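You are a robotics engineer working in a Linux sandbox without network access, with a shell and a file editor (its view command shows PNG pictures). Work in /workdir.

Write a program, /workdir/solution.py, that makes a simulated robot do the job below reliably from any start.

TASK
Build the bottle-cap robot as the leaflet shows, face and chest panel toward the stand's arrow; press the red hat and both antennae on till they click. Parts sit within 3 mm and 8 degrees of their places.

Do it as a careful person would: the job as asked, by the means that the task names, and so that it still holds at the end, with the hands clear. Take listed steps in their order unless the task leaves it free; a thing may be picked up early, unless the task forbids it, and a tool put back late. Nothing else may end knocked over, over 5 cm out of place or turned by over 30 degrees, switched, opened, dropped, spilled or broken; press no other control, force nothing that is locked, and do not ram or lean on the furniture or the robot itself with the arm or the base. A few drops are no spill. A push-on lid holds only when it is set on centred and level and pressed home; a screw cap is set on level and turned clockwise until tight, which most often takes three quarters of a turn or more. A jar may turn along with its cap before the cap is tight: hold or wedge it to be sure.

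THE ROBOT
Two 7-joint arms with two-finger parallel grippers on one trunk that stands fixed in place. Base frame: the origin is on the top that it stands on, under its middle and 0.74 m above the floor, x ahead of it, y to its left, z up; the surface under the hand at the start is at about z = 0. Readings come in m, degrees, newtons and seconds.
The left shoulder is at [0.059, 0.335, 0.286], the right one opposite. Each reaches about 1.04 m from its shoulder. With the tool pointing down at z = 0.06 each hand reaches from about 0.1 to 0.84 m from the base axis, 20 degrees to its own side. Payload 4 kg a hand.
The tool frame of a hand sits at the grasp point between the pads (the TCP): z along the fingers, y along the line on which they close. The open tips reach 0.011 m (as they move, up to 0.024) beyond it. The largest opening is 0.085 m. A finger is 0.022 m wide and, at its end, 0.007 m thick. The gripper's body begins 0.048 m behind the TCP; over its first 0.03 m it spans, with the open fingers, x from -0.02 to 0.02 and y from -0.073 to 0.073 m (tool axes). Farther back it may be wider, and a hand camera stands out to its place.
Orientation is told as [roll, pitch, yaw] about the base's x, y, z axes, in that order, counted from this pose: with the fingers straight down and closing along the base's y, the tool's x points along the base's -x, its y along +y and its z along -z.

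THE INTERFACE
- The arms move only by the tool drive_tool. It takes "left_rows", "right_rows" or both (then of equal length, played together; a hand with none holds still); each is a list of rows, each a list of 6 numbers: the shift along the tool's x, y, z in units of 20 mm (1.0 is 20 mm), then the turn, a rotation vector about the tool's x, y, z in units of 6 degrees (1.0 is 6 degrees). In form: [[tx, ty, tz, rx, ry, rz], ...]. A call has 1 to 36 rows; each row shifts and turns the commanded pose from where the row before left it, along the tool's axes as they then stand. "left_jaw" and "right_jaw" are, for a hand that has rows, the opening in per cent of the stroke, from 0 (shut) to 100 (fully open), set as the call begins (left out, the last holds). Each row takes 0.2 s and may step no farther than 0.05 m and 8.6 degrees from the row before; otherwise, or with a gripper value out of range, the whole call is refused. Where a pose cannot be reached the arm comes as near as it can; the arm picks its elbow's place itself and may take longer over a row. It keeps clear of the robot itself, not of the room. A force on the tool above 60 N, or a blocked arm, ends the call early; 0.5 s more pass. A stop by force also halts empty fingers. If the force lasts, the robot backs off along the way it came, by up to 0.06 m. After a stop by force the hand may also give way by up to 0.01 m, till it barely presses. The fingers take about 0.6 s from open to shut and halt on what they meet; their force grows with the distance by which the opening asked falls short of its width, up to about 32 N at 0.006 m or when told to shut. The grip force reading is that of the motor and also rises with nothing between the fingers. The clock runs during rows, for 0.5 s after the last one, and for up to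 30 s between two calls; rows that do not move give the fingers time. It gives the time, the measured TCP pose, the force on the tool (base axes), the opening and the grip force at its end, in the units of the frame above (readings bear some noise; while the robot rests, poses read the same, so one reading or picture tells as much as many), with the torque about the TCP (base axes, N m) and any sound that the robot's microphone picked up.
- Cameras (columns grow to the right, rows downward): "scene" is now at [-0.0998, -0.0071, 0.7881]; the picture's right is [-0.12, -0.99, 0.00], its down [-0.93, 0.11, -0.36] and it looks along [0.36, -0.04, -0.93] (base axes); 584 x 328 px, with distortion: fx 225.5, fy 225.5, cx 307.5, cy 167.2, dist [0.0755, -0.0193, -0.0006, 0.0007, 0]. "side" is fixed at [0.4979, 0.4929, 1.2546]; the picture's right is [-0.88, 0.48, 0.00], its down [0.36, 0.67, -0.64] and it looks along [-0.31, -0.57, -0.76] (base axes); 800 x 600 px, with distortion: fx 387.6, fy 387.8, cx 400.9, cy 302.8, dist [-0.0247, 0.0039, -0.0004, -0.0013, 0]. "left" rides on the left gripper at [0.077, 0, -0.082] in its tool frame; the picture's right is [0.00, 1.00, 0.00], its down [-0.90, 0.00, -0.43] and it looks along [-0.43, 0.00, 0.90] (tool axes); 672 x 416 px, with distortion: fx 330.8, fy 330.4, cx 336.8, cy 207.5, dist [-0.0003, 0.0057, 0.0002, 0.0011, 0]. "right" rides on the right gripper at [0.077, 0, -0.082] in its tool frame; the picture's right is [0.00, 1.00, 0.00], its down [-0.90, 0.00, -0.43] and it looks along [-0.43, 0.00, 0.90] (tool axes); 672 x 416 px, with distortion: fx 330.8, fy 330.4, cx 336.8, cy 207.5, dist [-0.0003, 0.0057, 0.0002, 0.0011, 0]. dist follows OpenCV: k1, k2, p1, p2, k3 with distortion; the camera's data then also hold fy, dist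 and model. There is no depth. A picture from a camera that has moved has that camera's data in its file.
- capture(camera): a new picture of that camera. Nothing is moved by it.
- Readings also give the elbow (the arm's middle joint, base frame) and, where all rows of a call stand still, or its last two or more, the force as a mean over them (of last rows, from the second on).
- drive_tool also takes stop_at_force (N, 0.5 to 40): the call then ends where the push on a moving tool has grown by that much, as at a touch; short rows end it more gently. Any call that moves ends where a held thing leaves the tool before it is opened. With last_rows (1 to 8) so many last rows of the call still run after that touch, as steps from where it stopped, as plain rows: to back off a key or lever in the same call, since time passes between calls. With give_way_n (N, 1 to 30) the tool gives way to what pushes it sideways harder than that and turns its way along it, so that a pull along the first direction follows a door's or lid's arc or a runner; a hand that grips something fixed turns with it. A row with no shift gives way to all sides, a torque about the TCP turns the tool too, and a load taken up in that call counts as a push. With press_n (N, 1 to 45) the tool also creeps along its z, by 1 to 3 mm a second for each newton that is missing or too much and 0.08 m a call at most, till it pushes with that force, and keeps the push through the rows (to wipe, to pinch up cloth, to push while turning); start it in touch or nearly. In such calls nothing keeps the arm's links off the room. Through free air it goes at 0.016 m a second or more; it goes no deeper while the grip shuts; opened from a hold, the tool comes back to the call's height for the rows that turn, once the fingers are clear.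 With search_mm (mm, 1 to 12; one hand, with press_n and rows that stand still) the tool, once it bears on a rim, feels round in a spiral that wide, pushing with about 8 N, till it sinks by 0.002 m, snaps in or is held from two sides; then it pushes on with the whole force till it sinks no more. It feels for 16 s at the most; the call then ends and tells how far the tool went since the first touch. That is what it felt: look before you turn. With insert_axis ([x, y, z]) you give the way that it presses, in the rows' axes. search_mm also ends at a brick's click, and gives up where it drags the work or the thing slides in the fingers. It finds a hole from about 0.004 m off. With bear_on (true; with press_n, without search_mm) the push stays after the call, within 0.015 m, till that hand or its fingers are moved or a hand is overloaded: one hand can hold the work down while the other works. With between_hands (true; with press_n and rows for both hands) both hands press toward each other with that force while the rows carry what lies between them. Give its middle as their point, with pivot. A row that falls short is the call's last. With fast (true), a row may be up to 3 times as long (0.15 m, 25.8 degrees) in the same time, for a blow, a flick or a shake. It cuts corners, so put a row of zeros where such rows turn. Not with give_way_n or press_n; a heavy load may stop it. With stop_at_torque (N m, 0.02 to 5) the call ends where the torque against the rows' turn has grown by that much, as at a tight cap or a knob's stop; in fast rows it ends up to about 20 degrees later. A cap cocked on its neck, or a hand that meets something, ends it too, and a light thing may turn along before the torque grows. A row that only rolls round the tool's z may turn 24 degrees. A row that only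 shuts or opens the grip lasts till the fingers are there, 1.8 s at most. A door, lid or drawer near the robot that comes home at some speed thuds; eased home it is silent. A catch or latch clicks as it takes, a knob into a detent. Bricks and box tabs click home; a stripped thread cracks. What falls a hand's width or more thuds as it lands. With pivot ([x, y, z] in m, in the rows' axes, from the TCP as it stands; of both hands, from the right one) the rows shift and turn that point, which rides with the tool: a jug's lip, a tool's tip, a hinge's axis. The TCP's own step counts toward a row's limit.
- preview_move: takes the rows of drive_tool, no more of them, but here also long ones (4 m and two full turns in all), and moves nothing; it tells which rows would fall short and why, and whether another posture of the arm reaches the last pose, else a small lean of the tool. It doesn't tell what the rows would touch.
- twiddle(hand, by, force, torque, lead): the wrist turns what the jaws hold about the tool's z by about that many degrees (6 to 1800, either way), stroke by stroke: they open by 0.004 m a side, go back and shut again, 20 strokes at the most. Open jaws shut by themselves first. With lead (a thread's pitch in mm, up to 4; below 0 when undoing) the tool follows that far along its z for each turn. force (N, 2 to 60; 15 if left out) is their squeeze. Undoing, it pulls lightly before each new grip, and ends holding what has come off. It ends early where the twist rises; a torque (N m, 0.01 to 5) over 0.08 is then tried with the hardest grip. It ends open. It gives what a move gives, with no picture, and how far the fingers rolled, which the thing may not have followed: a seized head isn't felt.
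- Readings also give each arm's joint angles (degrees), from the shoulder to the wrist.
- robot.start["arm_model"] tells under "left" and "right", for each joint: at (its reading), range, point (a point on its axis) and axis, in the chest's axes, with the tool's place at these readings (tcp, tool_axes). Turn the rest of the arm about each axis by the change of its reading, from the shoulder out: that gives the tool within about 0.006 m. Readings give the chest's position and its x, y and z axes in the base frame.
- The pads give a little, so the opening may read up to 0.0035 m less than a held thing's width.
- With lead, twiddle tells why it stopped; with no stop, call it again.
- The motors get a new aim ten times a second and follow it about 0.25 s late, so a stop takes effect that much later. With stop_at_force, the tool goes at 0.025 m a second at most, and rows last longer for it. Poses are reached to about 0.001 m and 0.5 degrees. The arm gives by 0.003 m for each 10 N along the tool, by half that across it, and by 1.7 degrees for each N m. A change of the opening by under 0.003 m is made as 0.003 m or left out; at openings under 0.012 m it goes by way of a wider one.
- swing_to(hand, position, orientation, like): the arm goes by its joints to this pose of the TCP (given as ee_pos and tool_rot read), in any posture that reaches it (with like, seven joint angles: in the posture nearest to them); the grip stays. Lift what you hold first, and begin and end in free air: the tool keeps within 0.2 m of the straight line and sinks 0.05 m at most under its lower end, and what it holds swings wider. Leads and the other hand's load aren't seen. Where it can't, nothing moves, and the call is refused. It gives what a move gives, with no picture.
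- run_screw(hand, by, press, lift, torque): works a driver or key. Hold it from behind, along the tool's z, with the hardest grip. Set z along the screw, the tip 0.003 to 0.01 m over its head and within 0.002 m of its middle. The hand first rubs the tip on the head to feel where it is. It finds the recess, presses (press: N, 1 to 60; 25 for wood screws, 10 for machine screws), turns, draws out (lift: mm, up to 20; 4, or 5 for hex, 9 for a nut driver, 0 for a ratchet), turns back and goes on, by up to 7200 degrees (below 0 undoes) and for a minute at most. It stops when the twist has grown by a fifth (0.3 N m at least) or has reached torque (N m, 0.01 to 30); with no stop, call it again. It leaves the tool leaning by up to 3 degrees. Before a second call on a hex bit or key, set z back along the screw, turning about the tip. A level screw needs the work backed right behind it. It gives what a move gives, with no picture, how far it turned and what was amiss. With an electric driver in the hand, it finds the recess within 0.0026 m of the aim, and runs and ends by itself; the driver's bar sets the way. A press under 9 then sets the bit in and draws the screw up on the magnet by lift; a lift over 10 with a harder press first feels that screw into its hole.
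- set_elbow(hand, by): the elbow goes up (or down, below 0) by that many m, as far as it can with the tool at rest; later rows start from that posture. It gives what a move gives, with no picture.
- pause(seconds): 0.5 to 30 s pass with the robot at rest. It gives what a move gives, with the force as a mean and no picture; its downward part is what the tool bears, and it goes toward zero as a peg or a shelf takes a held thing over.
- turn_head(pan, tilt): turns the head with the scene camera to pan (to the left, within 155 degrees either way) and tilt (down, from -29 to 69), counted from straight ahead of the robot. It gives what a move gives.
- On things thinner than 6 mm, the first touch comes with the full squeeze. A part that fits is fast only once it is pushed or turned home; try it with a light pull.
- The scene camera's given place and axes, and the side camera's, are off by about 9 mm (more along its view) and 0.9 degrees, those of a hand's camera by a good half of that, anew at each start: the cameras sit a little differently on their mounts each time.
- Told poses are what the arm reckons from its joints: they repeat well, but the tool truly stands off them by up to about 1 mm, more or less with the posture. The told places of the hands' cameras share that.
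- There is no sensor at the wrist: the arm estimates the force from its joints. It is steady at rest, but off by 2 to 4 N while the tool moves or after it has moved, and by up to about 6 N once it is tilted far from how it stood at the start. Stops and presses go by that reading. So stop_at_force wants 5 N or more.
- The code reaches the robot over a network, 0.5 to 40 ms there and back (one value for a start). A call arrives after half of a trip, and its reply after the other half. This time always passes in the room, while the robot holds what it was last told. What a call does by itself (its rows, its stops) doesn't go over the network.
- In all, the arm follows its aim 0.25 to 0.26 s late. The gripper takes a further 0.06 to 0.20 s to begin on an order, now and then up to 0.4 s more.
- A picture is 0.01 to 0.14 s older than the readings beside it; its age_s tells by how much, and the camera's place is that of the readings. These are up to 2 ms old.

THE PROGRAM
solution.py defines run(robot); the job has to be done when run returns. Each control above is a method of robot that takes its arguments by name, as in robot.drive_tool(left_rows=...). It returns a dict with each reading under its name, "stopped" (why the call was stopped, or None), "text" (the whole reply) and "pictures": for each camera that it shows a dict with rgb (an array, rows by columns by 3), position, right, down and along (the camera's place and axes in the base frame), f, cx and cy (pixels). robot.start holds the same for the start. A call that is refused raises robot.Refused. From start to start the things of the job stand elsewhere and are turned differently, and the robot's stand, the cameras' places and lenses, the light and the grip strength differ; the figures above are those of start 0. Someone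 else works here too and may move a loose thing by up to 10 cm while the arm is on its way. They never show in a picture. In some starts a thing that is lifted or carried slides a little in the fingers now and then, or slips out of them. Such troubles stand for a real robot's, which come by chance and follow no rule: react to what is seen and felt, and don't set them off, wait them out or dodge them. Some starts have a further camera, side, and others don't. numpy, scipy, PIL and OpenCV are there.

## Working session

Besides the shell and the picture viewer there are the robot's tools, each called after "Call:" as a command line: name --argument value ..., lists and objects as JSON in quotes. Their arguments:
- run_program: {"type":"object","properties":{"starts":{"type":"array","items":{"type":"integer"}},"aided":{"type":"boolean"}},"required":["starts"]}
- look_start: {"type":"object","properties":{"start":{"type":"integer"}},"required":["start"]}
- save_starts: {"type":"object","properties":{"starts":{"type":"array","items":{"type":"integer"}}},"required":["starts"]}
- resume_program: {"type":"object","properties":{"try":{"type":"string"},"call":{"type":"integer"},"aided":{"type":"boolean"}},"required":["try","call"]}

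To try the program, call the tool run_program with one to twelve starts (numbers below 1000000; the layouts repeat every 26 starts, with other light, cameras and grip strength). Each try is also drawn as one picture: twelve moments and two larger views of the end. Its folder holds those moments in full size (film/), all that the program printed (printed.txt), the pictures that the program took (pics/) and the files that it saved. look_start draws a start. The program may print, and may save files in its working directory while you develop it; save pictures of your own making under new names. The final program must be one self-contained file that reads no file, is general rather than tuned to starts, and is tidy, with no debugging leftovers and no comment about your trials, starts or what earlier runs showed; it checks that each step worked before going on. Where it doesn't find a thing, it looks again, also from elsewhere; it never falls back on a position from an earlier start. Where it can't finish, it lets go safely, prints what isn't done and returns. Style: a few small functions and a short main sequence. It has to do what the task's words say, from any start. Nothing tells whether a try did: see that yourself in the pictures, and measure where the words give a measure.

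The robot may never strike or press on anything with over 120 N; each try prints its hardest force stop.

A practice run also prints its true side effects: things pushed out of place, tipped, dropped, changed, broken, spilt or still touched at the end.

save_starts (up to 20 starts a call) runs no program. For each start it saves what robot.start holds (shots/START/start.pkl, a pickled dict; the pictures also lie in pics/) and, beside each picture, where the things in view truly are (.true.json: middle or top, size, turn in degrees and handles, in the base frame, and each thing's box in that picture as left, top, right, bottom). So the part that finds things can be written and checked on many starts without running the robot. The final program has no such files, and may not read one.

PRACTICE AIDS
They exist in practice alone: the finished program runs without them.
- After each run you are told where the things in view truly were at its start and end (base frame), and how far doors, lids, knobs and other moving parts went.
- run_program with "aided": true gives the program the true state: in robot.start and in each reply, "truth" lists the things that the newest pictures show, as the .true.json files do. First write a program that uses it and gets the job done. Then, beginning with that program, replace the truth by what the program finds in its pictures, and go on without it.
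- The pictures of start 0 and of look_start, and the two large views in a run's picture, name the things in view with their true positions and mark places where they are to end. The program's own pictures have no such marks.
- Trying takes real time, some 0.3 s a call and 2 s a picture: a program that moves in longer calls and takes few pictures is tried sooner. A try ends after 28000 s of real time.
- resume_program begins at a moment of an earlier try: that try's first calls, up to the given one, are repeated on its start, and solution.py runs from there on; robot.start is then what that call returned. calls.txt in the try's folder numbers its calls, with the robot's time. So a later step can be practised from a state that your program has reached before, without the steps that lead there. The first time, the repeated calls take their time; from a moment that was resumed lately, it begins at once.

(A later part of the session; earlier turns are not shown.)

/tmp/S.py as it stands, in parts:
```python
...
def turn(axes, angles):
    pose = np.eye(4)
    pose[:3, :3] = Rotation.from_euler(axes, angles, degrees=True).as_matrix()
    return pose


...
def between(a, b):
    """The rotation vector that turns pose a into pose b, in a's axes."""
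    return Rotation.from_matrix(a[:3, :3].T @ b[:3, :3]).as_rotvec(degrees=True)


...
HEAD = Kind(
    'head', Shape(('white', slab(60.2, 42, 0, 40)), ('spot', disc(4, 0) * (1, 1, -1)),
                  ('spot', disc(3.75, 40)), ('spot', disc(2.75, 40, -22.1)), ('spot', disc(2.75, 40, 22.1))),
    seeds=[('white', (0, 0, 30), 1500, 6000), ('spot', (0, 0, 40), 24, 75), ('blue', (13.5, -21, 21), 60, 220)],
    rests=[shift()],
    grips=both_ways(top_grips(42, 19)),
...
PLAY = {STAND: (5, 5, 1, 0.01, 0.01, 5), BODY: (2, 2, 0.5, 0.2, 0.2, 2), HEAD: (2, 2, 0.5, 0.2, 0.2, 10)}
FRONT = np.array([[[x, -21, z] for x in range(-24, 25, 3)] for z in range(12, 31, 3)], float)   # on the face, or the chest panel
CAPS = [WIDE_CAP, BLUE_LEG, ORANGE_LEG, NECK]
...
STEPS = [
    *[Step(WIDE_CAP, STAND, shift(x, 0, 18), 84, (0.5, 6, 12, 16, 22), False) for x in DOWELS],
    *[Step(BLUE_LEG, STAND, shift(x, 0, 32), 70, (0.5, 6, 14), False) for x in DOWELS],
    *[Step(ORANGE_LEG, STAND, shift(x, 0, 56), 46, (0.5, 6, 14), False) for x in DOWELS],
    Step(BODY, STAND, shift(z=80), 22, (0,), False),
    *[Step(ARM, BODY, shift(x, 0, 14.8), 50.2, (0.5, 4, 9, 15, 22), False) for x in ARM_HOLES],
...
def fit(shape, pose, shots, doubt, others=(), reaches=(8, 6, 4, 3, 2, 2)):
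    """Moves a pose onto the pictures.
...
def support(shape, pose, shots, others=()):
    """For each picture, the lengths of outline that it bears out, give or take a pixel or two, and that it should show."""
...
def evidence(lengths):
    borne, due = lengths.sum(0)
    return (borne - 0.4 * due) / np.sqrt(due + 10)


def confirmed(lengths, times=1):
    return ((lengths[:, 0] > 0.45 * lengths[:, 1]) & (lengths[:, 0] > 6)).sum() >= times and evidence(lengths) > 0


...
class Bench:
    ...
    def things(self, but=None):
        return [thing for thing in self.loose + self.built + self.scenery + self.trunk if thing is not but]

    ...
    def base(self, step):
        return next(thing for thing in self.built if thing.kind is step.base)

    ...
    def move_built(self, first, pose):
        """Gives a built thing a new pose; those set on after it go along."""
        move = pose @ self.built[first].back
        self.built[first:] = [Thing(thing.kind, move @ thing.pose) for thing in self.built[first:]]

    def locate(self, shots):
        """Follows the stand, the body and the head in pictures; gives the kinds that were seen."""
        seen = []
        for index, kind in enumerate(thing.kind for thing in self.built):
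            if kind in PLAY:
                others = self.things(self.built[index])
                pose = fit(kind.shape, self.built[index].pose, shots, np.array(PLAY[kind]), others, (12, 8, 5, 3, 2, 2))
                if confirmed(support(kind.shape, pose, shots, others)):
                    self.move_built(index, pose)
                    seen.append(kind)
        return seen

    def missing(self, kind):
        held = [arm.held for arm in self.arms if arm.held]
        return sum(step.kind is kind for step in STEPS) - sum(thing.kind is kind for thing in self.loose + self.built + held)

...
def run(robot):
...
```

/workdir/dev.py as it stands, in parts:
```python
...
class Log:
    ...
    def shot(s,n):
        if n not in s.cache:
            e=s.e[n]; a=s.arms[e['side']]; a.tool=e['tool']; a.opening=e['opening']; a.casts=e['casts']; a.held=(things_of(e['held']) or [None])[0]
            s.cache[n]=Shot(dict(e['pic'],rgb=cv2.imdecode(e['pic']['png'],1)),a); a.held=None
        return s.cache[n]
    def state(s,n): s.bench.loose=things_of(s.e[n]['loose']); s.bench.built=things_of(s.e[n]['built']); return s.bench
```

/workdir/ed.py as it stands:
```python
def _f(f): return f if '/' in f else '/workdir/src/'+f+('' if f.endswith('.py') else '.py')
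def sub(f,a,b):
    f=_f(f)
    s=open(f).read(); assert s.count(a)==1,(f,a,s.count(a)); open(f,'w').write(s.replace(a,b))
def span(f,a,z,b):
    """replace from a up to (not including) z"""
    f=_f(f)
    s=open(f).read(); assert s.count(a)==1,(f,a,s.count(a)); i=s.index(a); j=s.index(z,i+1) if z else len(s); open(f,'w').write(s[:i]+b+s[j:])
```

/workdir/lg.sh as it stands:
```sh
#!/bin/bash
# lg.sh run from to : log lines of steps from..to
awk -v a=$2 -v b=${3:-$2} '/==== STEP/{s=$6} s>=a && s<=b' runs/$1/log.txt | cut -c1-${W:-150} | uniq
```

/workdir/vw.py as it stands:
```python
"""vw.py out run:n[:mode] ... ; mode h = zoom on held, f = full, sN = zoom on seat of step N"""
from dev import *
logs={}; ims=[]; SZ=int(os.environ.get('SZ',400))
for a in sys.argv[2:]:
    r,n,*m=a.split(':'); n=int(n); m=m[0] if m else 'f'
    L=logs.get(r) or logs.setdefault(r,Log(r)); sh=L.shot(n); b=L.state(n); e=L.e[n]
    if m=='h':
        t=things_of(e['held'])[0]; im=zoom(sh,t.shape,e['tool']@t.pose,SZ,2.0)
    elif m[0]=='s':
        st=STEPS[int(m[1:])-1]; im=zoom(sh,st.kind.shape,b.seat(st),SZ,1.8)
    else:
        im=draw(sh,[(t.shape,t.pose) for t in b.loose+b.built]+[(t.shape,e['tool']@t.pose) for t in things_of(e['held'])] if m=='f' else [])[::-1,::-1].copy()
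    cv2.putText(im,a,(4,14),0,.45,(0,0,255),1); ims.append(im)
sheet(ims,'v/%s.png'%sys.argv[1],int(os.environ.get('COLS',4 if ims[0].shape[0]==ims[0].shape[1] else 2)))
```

```bash
cd /workdir && ./lg.sh 022_start35 12 14 | head -120
```

```text
[529 732s #121] ==== STEP 12 hat
[529 732s #121] TAKE hat right cost 5.0 [ 194.4 -512.2   13.1] yaw -14.2 tilt 0.0 tilt 25/25 w 19.0 open 33.0
[539 749s #124] review [121, 122, 123] hat missing [] tray [ 286.2 -472.2    1.4] yaw -93.0
       hat [ 195.6 -511.9   14.9] yaw -2.4 tilt 0.1 sup 0.96/149
[541 751s #124]   push short 0.6 [-0.3  0.3  0.4] z 40.0 load -0.8 open 33.5
[543 754s #124] taken, opening 17.2
[551 765s #126] held moved [0.5 0.  0.4] [-0.  -0.5 -0. ] 0.88/29
[554 767s #127] locate [124, 125, 126] ['stand', 'body', 'head']
       stand [ 283.9 -172.9   -3.4] yaw 22.3 tilt 0.0 0.88/65 0.57/48 0.84/70
       body [ 284.8 -172.3   80.2] yaw 22.1 tilt 0.1 0.47/80 0.73/43 0.64/25
       head [ 285.5 -172.4  158.2] yaw 21.8 tilt 0.0 0.75/186 0.66/183 0.69/103
[554 767s #127] held moved [ 0.5 -0.   0.4] [ 0.  -0.3  0. ] 0.93/29
[557 770s #127]   push short 0.1 [ 0.1 -0.  -0.1] z 235.8 load -1.3 open 17.2
[558 771s #127]   push short 0.6 [-0.2  0.3  0.5] z 234.4 load -2.3 open 17.2
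[559 772s #127]   push short 2.5 [-0.1  0.5  2.4] z 234.3 load 6.5 open 17.2
[560 772s #127]   push short 4.5 [-0.3  1.   4.3] z 234.2 load 8.7 open 17.2
[561 773s #127]   push short 6.2 [-0.3  0.9  6.1] z 234.0 load 13.3 open 17.2
[562 774s #127]     drive_tool ['heard: snap'] None
[562 774s #127]   push short 7.5 [-0.4  0.8  7.4] z 233.3 load 16.5 open 17.2
[563 775s #127] pressed True [ 286.1 -166.6  233.4]
[570 781s #129] locate [127, 128] ['stand', 'head']
       stand [ 284.3 -173.1   -3.3] yaw 22.3 tilt 0.0 0.85/68 0.89/66
       body [ 285.2 -172.5   80.2] yaw 22.1 tilt 0.1 0.40/33 0.38/83
       head [ 285.9 -172.9  157.7] yaw 22.2 tilt 0.1 0.61/107 0.72/183
[570 781s #129] in place True [127, 128] [-0.7  0.4  1.3] [ 0.2  0.2 -0.2] 0.90/47 0.90/50
[570 781s #129] ==== STEP 13 antenna
[570 781s #129] TAKE antenna right cost 8.1 [ 240.8 -565.2   12. ] yaw 35.9 tilt 90.6 tilt 31/60 w 11.6 open 25.6
[583 796s #132] review [129, 130, 131] antenna missing [] tray [ 286.2 -472.2    1.7] yaw -93.1
       antenna [  50.5 -453.8    6.4] yaw -85.7 tilt 88.8 sup 0.00/0
       antenna [ 241.  -565.2   11.8] yaw 36.3 tilt 90.7 sup 0.93/232
[585 798s #132]   push short 0.5 [ 0.4 -0.   0.2] z 33.4 load -0.5 open 26.0
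[587 800s #132] taken, opening 11.7
[595 816s #134] held moved [0.2 0.2 0.1] [-0.7  0.   1. ] 0.93/67
[598 818s #135] locate [132, 133, 134] ['body', 'head']
       stand [ 284.3 -173.1   -3.3] yaw 22.3 tilt 0.0 0.00/0 0.00/0 0.00/0
       body [ 282.8 -170.    79.5] yaw 22.2 tilt 0.1 0.00/0 0.00/0 0.63/93
       head [ 284.6 -170.8  156.1] yaw 22.3 tilt 0.0 0.68/85 0.58/94 0.72/240
[598 818s #135] held moved [0.2 0.2 0.2] [-0.8  0.   1. ] 0.92/67
[601 821s #135]   push short 0.5 [ 0.2 -0.2  0.4] z 230.6 load -1.3 open 11.7
[602 822s #135]   push short 1.1 [ 0.3 -0.2  1. ] z 229.2 load -1.7 open 11.7
[603 823s #135]   push short 2.4 [-0.3 -0.3  2.3] z 228.5 load 2.8 open 11.7
[604 824s #135]     drive_tool ['heard: snap'] None
[604 824s #135]   push short 3.6 [-0.5 -0.8  3.4] z 227.6 load 8.2 open 11.7
[605 824s #135] pressed True [ 251.1 -162.3  228.1]
[612 830s #137] locate [135, 136] ['body', 'head']
       stand [ 284.3 -173.1   -3.3] yaw 22.3 tilt 0.0 0.00/0 0.00/0
       body [ 283.6 -170.2   79.3] yaw 22.2 tilt 0.2 0.55/139 0.00/0
       head [ 284.7 -170.9  156.2] yaw 23.4 tilt 0.0 0.62/233 0.51/106
[612 830s #137] in place True [135, 136] [-0.1  0.8  0.3] [-0.4 -0.  -0.7] 0.95/66 0.90/85
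[612 830s #137] ==== STEP 14 antenna
[612 830s #137] TAKE antenna right cost 8.3 [  50.5 -453.8    6.4] yaw -85.7 tilt 88.8 tilt 29/60 w 11.6 open 25.6
[626 849s #140] review [137, 138, 139] antenna missing [] tray [ 287.3 -473.8    0.7] yaw -92.9
       antenna [  49.5 -453.9    7. ] yaw -87.0 tilt 89.2 sup 0.91/218
[628 852s #140]   push short 0.7 [ 0.4 -0.5 -0.3] z 28.6 load 1.5 open 25.2
[630 854s #140] taken, opening 11.2
[639 870s #142] held moved [ 0.2 -0.1  0.2] [ 0.3 -1.7  0.5] 0.96/23
[644 875s #143] locate [140, 141, 142] ['stand', 'head']
       stand [ 282.2 -170.5   -2.9] yaw 21.6 tilt 0.0 0.82/16 0.83/42 0.51/3
       body [ 281.6 -167.6   79.8] yaw 21.6 tilt 0.2 0.15/31 0.18/56 0.26/25
       head [ 285.4 -172.4  157.5] yaw 23.2 tilt 0.2 0.66/108 0.68/138 0.82/57
[644 875s #143] held moved [ 0.2 -0.1  0.2] [-0.  -1.   0.2] 0.92/23
[647 878s #143]   push short 0.6 [0.3 0.2 0.5] z 231.4 load 3.0 open 11.2
[648 879s #143]   push short 2.1 [0.3 0.3 2.1] z 231.0 load 5.2 open 11.2
[649 880s #143]   push short 3.5 [ 0.7 -0.1  3.4] z 230.3 load 11.3 open 11.2
[650 880s #143]     drive_tool ['heard: snap'] None
[650 880s #143]   push short 4.4 [1.5 0.6 4.1] z 229.0 load 12.6 open 10.4
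[651 882s #143]     drive_tool [] stopped in row 2 (right hand): the held thing left the tool; the commanded pose is now the measured one
[651 882s #143] SNAG the antenna slipped out of the fingers
[663 902s #146] review [143, 144, 145] None missing ['antenna'] tray [ 287.5 -472.5   -0.9] yaw -93.1
[674 923s #149] review [146, 147, 148] None missing ['antenna'] tray [ 287.3 -472.2   -1.4] yaw -93.1
[685 943s #152] review [149, 150, 151] None missing ['antenna'] tray [ 288.2 -471.8   -1.5] yaw -93.0
[699 966s #155] review [152, 153, 154] None missing ['antenna'] tray [ 288.3 -473.3   -1. ] yaw -92.8
[715 998s #158] review [155, 156, 157] None missing ['antenna'] tray [ 289.8 -472.2   -1.5] yaw -93.2
[729 1025s #161] review [158, 159, 160] None missing ['antenna'] tray [ 287.1 -471.2   -1.4] yaw -93.0
[738 1044s #164] review [161, 162, 163] None missing ['antenna'] tray [ 288.  -470.4   -1.5] yaw -93.0
[748 1064s #167] review [164, 165, 166] None missing ['antenna'] tray [ 286.5 -473.1   -0.5] yaw -93.2
[758 1084s #170] review [167, 168, 169] None missing ['antenna'] tray [ 287.3 -474.    -1. ] yaw -93.0
[767 1103s #173] review [170, 171, 172] None missing ['antenna'] tray [ 286.2 -472.2   -0.5] yaw -93.3
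[780 1127s #176] review [173, 174, 175] None missing ['antenna'] tray [ 286.2 -472.2   -0.5] yaw -93.3
[799 1165s #179] review [176, 177, 178] None missing ['antenna'] tray [ 286.2 -472.2   -0.5] yaw -93.3
[814 1189s #182] review [179, 180, 181] None missing ['antenna'] tray [ 286.  -473.7    0.8] yaw -92.6
[826 1211s #185] review [182, 183, 184] None missing ['antenna'] tray [ 289.  -473.1    1.1] yaw -93.0
[838 1233s #188] review [185, 186, 187] None missing ['antenna'] tray [ 287.6 -474.9    0.7] yaw -93.0
[847 1252s #191] review [188, 189, 190] None missing ['antenna'] tray [ 285.5 -473.     0.3] yaw -93.3
[862 1279s #194] review [191, 192, 193] None missing ['antenna'] tray [ 285.5 -473.     0.3] yaw -93.3
[879 1312s #197] review [194, 195, 196] None missing ['antenna'] tray [ 285.5 -473.     0.3] yaw -93.3
[884 1326s #198] SNAG the left arm has no free way
[899 1362s #201] review [198, 199, 200] None missing ['antenna'] tray [ 285.5 -473.     0.3] yaw -93.3
[912 1387s #204] review [201, 202, 203] None missing ['antenna'] tray [ 285.5 -473.     0.3] yaw -93.3
[921 1407s #207] review [204, 205, 206] None missing ['antenna'] tray [ 285.5 -473.     0.3] yaw -93.3
[933 1435s #210] review [207, 208, 209] None missing ['antenna'] tray [ 285.5 -473.     0.3] yaw -93.3
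[938 1444s #211] SNAG the left arm has no free way
[955 1485s #214] review [211, 212, 213] None missing ['antenna'] tray [ 285.5 -473.     0.3] yaw -93.3
[966 1506s #217] review [214, 215, 216] None missing ['antenna'] tray [ 285.5 -473.     0.3] yaw -93.3
[975 1526s #220] review [217, 218, 219] None missing ['antenna'] tray [ 285.5 -473.     0.3] yaw -93.3
[984 1550s #223] review [220, 221, 222] None missing ['antenna'] tray [ 285.5 -473.     0.3] yaw -93.3
[984 1550s #223] SNAG the left arm has no free way
[998 1593s #226] review [224, 225] None missing ['antenna'] tray [ 285.5 -473.     0.3] yaw -93.3
[1009 1617s #229] review [226, 227, 228] None missing ['antenna'] tray [ 285.5 -473.     0.3] yaw -93.3
[1018 1639s #232] review [229, 230, 231] None missing ['antenna'] tray [ 285.5 -473.     0.3] yaw -93.3
[1019 1645s #232] END cpu 113 pictures 232
```

```bash
cd /workdir && python3 vw.py a 022_start42:143 022_start42:144 022_start42:145 022_start42:146 022_start42:147 022_start42:148
```

```text
(no output)
```

View /workdir/v/a.png

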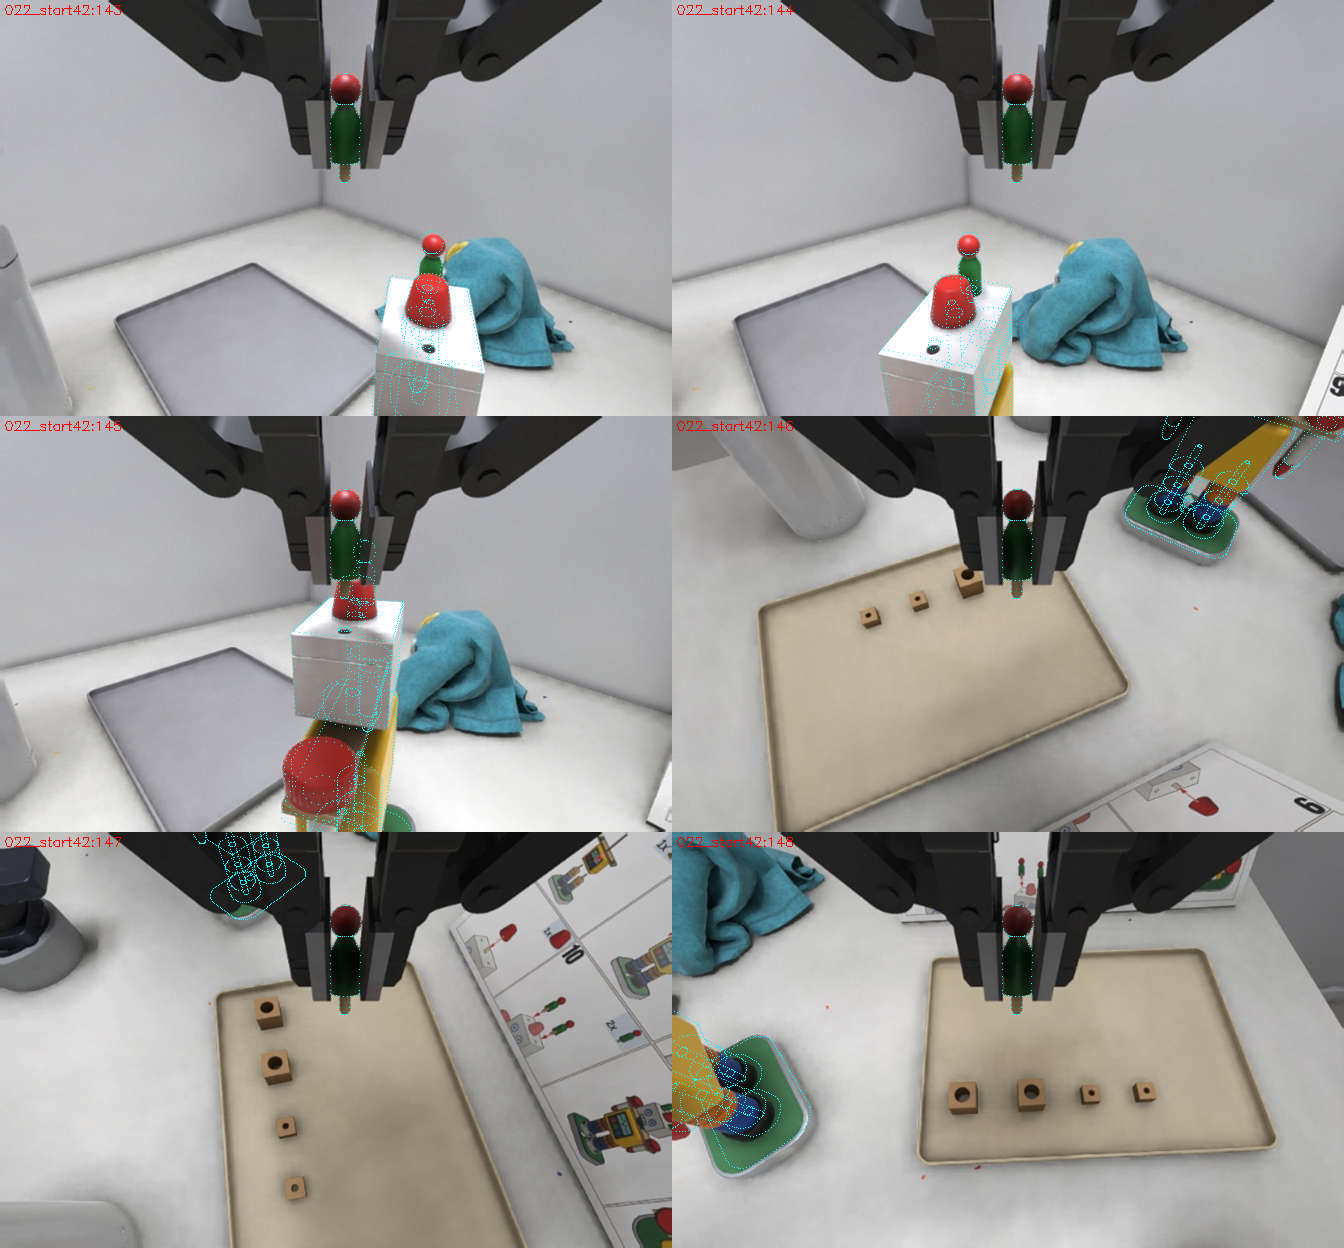

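```bash
cd /workdir && grep -c -E "SNAG the (stand|body|head) is not where" runs/0{16,17,18,19,20,21,22}_*/log.txt 2>/dev/null | grep -v ':0'; echo; cat runs/0{16,17,18,19,20,21,22}_*/log.txt | grep -o "heard: [^']*" | sort | uniq -c; ls runs | tail -50 | tr '\n' ' '; nproc; free -g
```

```text
runs/016_start12/log.txt:1
runs/016_start21/log.txt:1
runs/016_start25/log.txt:1
runs/020_start26/log.txt:2
runs/020_start41/log.txt:1
runs/022_start42/log.txt:7

    102 heard: snap
      1 heard: thud, thud
016_start12 016_start17 016_start18 016_start19 016_start20 016_start21 016_start22 016_start23 016_start24 016_start25 016_start8 017_start10 018_start10 019_start10 020_start18 020_start23 020_start26 020_start27 020_start28 020_start29 020_start30 020_start31 020_start32 020_start40 020_start41 020_start8 021_start26 021_start32 021_start33 021_start34 021_start35 021_start36 021_start37 021_start38 021_start39 021_start42 021_start43 021_start44 022_start27 022_start30 022_start32 022_start33 022_start34 022_start35 022_start36 022_start37 022_start40 022_start42 022_start44 022_start45 2
               total        used        free      shared  buff/cache   available
Mem:               3           0           3           0           0           3
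Swap:              0           0           0
```

```bash
cd /workdir && grep -h -B1 "pressed" runs/0{19,20,21,22}_*/log.txt | grep -E "push short|left the tool" | awk '{print $(NF-2), $NF}' | sort -n | tr '\n' ';' ; echo; grep -h "pressed" runs/0{19,20,21,22}_*/log.txt | awk '{print $5}' | sort | uniq -c; cat t26.py
```

```text
1.3 11.5;2.5 0.0;2.5 11.5;3.7 11.5;4.3 0.0;4.4 11.8;5.2 11.2;5.4 11.5;5.4 11.5;5.7 11.5;7.0 11.5;7.0 11.6;7.6 0.0;7.8 0.0;8.0 11.6;8.2 11.7;8.3 0.0;8.8 0.0;8.8 10.6;8.9 11.6;9.0 0.0;9.1 11.5;9.2 11.6;9.6 11.6;9.7 11.5;9.7 11.7;10.1 11.5;10.2 0.0;10.2 11.6;10.8 11.7;11.0 18.7;11.3 0.0;11.6 0.0;11.6 11.6;11.9 11.5;12.1 0.0;12.5 11.5;12.6 11.6;12.6 19.6;12.7 0.0;12.7 19.2;12.8 0.0;13.5 11.6;13.7 18.7;13.9 11.7;14.4 11.5;14.9 11.7;16.0 19.0;16.5 17.2;16.6 17.0;16.9 19.1;17.0 19.7;17.4 19.0;19.3 18.8;19.9 0.0;20.1 11.5;20.1 11.7;20.2 19.5;20.4 18.9;20.5 11.6;20.5 19.6;20.6 18.8;20.6 19.1;20.7 11.6;20.7 19.6;20.9 19.3;21.1 11.6;21.1 18.8;21.3 11.5;21.3 11.7;21.4 16.7;21.5 0.0;21.9 11.5;22.4 11.6;22.4 11.6;22.5 11.5;22.7 11.6;22.8 11.6;23.0 11.5;23.0 18.5;23.2 0.0;23.4 18.8;23.7 11.5;24.3 11.6;25.9 0.0;27.6 0.0;27.7 0.0;28.4 0.0;28.6 0.0;29.9 0.0;32.6 0.0;44.1 0.0;
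     24 False
     70 True
"""whole job, kinematics only: t26.py layout[:seed] ..."""
from sim import *
import multiprocessing as mp, traceback, warnings; warnings.simplefilter('ignore')
def job(spec):
    i,seed=(list(map(int,spec.split(':')))+[0])[:2]; rng=np.random.default_rng(seed); out=[]
    K=Kin(i); b=Bench(K); th=true_things(i); tr=[t for t in th if t.kind is BODY]
    if not tr or not [t for t in th if t.kind is STAND]: return spec+' no tray'
    b.built=[t for t in th if t.kind is STAND]; b.loose=[t for t in th if t.kind is not STAND]; b.ceiling=14
    b.scenery=around_tray(tr[0].pose@shift(61.5,-49,-tr[0].pose[2,3]))
    b.wall=side_wall(max([450]+[t.middle[1]+190 for t in b.loose]))
    b.cap_tray=np.mean([t.middle[:2] for t in b.loose if t.kind in CAPS] or [(270,90)],axis=0)
    def drop(kind):
        for _ in range(500):
            rest=kind.rests[0]; t=Thing(kind,b.scenery[0].pose@shift(rng.uniform(-145,145),rng.uniform(-100,100),4.2)@turn('z',rng.uniform(0,360))@shift(*-apply(rest,kind.shape.middle)[:2])@rest)
            if clearance([t],b.things())>0 and abs(apply(inv(b.scenery[0].pose),t.middle)[:2]/(149,104)).max()<1: b.loose.append(t); return
    if seed: b.loose=[t for t in b.loose if t.kind not in (ANTENNA,HAT) and not (t.kind is ARM and t.pose[2,2]<.9)]
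    for k in (ARM,HAT,ANTENNA):
        for _ in range(b.missing(k)): drop(k)
    if seed>=100:
        for k in (BODY,HEAD,WIDE_CAP,BLUE_LEG,NECK):
            for t0 in [t for t in b.loose if t.kind is k][:1]:
                b.loose.remove(t0); rest=[*k.rests[1:],*k.falls][rng.integers(len(k.rests)-1+len(k.falls))]; P=Placed(k.shape,rest); rest=shift(*-P.middle[:2],4-P.low[2])@rest
                if k is HEAD and rng.random()<.5: rest=rest@turn('z',180)
                for _ in range(999):
                    t=Thing(k,shift(*t0.middle[:2]+rng.normal(0,35,2))@turn('z',rng.uniform(0,360))@rest)
                    if clearance([t],b.things())>0: break
                b.loose.append(t)
    S.Arm.look=lambda s:0; S.Bench.locate=lambda s,sh:[STAND,BODY,HEAD]; S.as_held=lambda a,s:a.held; S.in_place=lambda *a:True
    S.look_closely=lambda b,t,s:t; S.face_first=lambda t,*a:t
    S.press=lambda arm,f:setattr(arm,'clicked',f>30)
    def jaws(s,o):
        if o: s.held=None
        s.settle(K.drive_tool(**{s.side+'_rows':[],s.side+'_jaw':(o or getattr(s,'w',0))/.85}),s.aim)
    S.Arm.jaws=jaws
    if not hasattr(S,'take0'): S.take0,S.drag0,S.lay0=S.take,S.drag,S.lay_down
    def take(b,plan): plan.arm.w=plan.grip.width; S.take0(b,plan); plan.arm.w=0
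    S.take=take
    S.drag=lambda b,*t:(out.append('%d drag'%len(b.built)),S.drag0(b,*t)); S.lay_down=lambda b,*t:(out.append('%d lay'%len(b.built)),S.lay0(b,*t))
    def init(e,*a): out.append('%d SNAG %s'%(len(b.built),a[0])); Exception.__init__(e,*a)
    S.Snag.__init__=init
    t0=time.time(); go=Bench.go
    def go2(s,arm,goal):
        try: go(s,arm,goal)
        except S.Snag:
            pickle.dump(dict(i=i,loose=[(t.kind.name,t.pose) for t in b.loose],built=[(t.kind.name,t.pose) for t in b.built],tray=b.scenery[0].pose,wall=b.wall.pose,r=K.r,side=arm.side,goal=goal,held=arm.held and [(arm.held.kind.name,arm.held.pose)]),open('/tmp/lost_go%s.pkl'%spec,'wb')); raise
    Bench.go=go2
    try:
        for step in STEPS:
            if any(t.kind is step.kind for t in b.loose) and not b.missing(step.kind): S.do(b,step)
            else: b.built.append(Thing(step.kind,b.seat(step)))
        k=[t.kind for t in b.built].index(HEAD); b.move_built(k,b.built[k].pose@turn('z',10))
        S.Snag.__init__=lambda e,*a:Exception.__init__(e,*a) if 'face' in a[0] else init(e,*a)
        S.persist(S.square_head,b); S.persist(S.withdraw,b)
    except S.Lost as e:
        out.append('%d LOST %s'%(len(b.built),e)); pickle.dump(dict(i=i,loose=[(t.kind.name,t.pose) for t in b.loose],built=[(t.kind.name,t.pose) for t in b.built],tray=b.scenery[0].pose,wall=b.wall.pose,r=K.r,ct=b.cap_tray),open('/tmp/lost_%s.pkl'%spec,'wb'))
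    except Exception: out.append(traceback.format_exc())
    import itertools
    return '%s t=%.0f cpu=%.0f '%(spec,K.t,time.time()-t0)+'; '.join(k+(' x%d'%n if n>1 else '') for k,g in itertools.groupby(out) for n in [len(list(g))])
if __name__=='__main__':
    with mp.Pool(int(os.environ.get('J',2)),maxtasksperchild=1) as p:
        for r in p.imap(job,sys.argv[1:]): print(r,flush=True)
```

```bash
cd /workdir && cp -r src src_022b 2>/dev/null; python3 - <<'EOF'
from ed import *
span('e_bench','    def locate(self, shots):','    def missing(self',
'''    def locate(self, shots):
        """Follows the stand, the body and the head in pictures; gives the kinds that were seen."""
        seen = []
        for index, before in [(index, thing) for index, thing in enumerate(self.built) if thing.kind in PLAY]:
            kind, carried, others = before.kind, self.built[index].pose, self.things(self.built[index])
            starts = [before.pose] * bool(seen) + [carried @ turn('z', yaw) for yaw in (SWIVELS if kind is HEAD else [0])]
            poses = [fit(kind.shape, start, shots, np.array(PLAY[kind]), others, (12, 8, 5, 3, 2, 2)) for start in starts]
            lengths, pose = max(((support(kind.shape, pose, shots, others), pose) for pose in poses), key=lambda pair: evidence(pair[0]))
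            if confirmed(lengths) and lengths[:, 0].sum() > 30:
                self.move_built(index, pose)
                seen.append(kind)
        return seen

''')
sub('b_parts','''FRONT = np.array''','''SWIVELS = range(-75, 90, 25)   # the head is free on its dowel
FRONT = np.array''')
EOF
cat > t40.py <<'EOF'
"""replay locate calls: t40.py run..."""
from dev import *
import re
def old_locate(self, shots):
    seen=[]
    for index, kind in enumerate(thing.kind for thing in self.built):
        if kind in PLAY:
            others = self.things(self.built[index])
            pose = fit(kind.shape, self.built[index].pose, shots, np.array(PLAY[kind]), others, (12, 8, 5, 3, 2, 2))
            if confirmed(support(kind.shape, pose, shots, others)):
                self.move_built(index, pose); seen.append(kind)
    return seen
for r in sys.argv[1:]:
    L=Log(r); step=0; tt=0; cnt=0; least={}
    for line in open(L.dir+'/log.txt'):
        m=re.search(r'==== STEP (\d+)',line)
        if m: step=int(m.group(1))
        m=re.search(r'locate (\[[\d, ]*\])',line)
        if not m: continue
        ns=eval(m.group(1)); shots=[L.shot(n) for n in ns]; base=STEPS[step-1].base
        b=L.state(ns[-1]); so=old_locate(b,shots); po=b.base(STEPS[step-1]).pose
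        b=L.state(ns[-1]); t=time.time(); sn=b.locate(shots); tt+=time.time()-t; cnt+=1; pn=b.base(STEPS[step-1]).pose
        sup=support(base.shape,pn,shots,b.things(b.base(STEPS[step-1])))
        if 'thread' in L.e[ns[-1]]['stack']: least[base.name]=min(least.get(base.name,1e9),round(sup[:,0].sum()))
        seat=STEPS[step-1].seat; d=norm((po@seat)[:3,3]-(pn@seat)[:3,3])
        if (base in so)!=(base in sn) or d>0.7:
            print(r,step,ns,L.e[ns[-1]]['stack'][-3:],[k.name for k in so],[k.name for k in sn],'d %.1f'%d,between(po,pn).round(1),'%.2f/%.0f'%(sup[:,0].sum()/sup[:,1].sum(),sup[:,1].sum()),flush=True)
        L.cache.clear()
    print(r,'calls',cnt,'time %.1f'%tt,least,flush=True)
EOF
export OMP_NUM_THREADS=1; (python3 t40.py 022_start42 022_start35 022_start27 022_start30 022_start32 022_start33 > /tmp/a.txt 2>&1 &  python3 t40.py 022_start34 022_start36 022_start37 022_start40 022_start44 022_start45 > /tmp/b.txt 2>&1; wait); cat /tmp/a.txt /tmp/b.txt
```

```text
022_start42 14 [143, 144, 145] ['set_on', 'thread', 'shoot'] ['stand'] ['head'] d 9.2 [-0.   0.2 -1.8] 0.66/445
022_start42 14 [155, 156, 157] ['set_on', 'thread', 'shoot'] ['stand'] [] d 5.4 [ 0.   0.  -2.5] 0.09/444
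022_start42 14 [167, 168, 169] ['set_on', 'thread', 'shoot'] ['stand'] [] d 6.0 [ 0.   0.  -2.1] 0.08/444
022_start42 calls 33 time 6.1 {'stand': 122, 'body': 288, 'head': 24}
022_start35 calls 27 time 3.7 {'stand': 398, 'body': 308, 'head': 211}
022_start27 calls 32 time 6.3 {'stand': 434, 'body': 315, 'head': 287}
022_start30 calls 31 time 6.2 {'stand': 124, 'body': 311, 'head': 210}
022_start32 calls 31 time 6.0 {'stand': 432, 'body': 297, 'head': 251}
022_start33 calls 29 time 5.1 {'stand': 175, 'body': 306, 'head': 269}
022_start34 14 [151, 152, 153] ['view', 'look_from', 'shoot'] ['stand', 'body', 'head'] ['stand', 'body', 'head'] d 0.8 [-0.  -0.2 -0. ] 0.59/367
022_start34 calls 33 time 7.2 {'stand': 167, 'body': 310, 'head': 305}
022_start36 calls 29 time 4.6 {'stand': 387, 'body': 305, 'head': 110}
022_start37 calls 31 time 5.8 {'stand': 171, 'body': 302, 'head': 281}
022_start40 calls 30 time 5.4 {'stand': 209, 'body': 282, 'head': 166}
022_start44 calls 33 time 6.8 {'stand': 380, 'body': 298, 'head': 294}
022_start45 calls 29 time 4.7 {'stand': 405, 'body': 279, 'head': 80}
```

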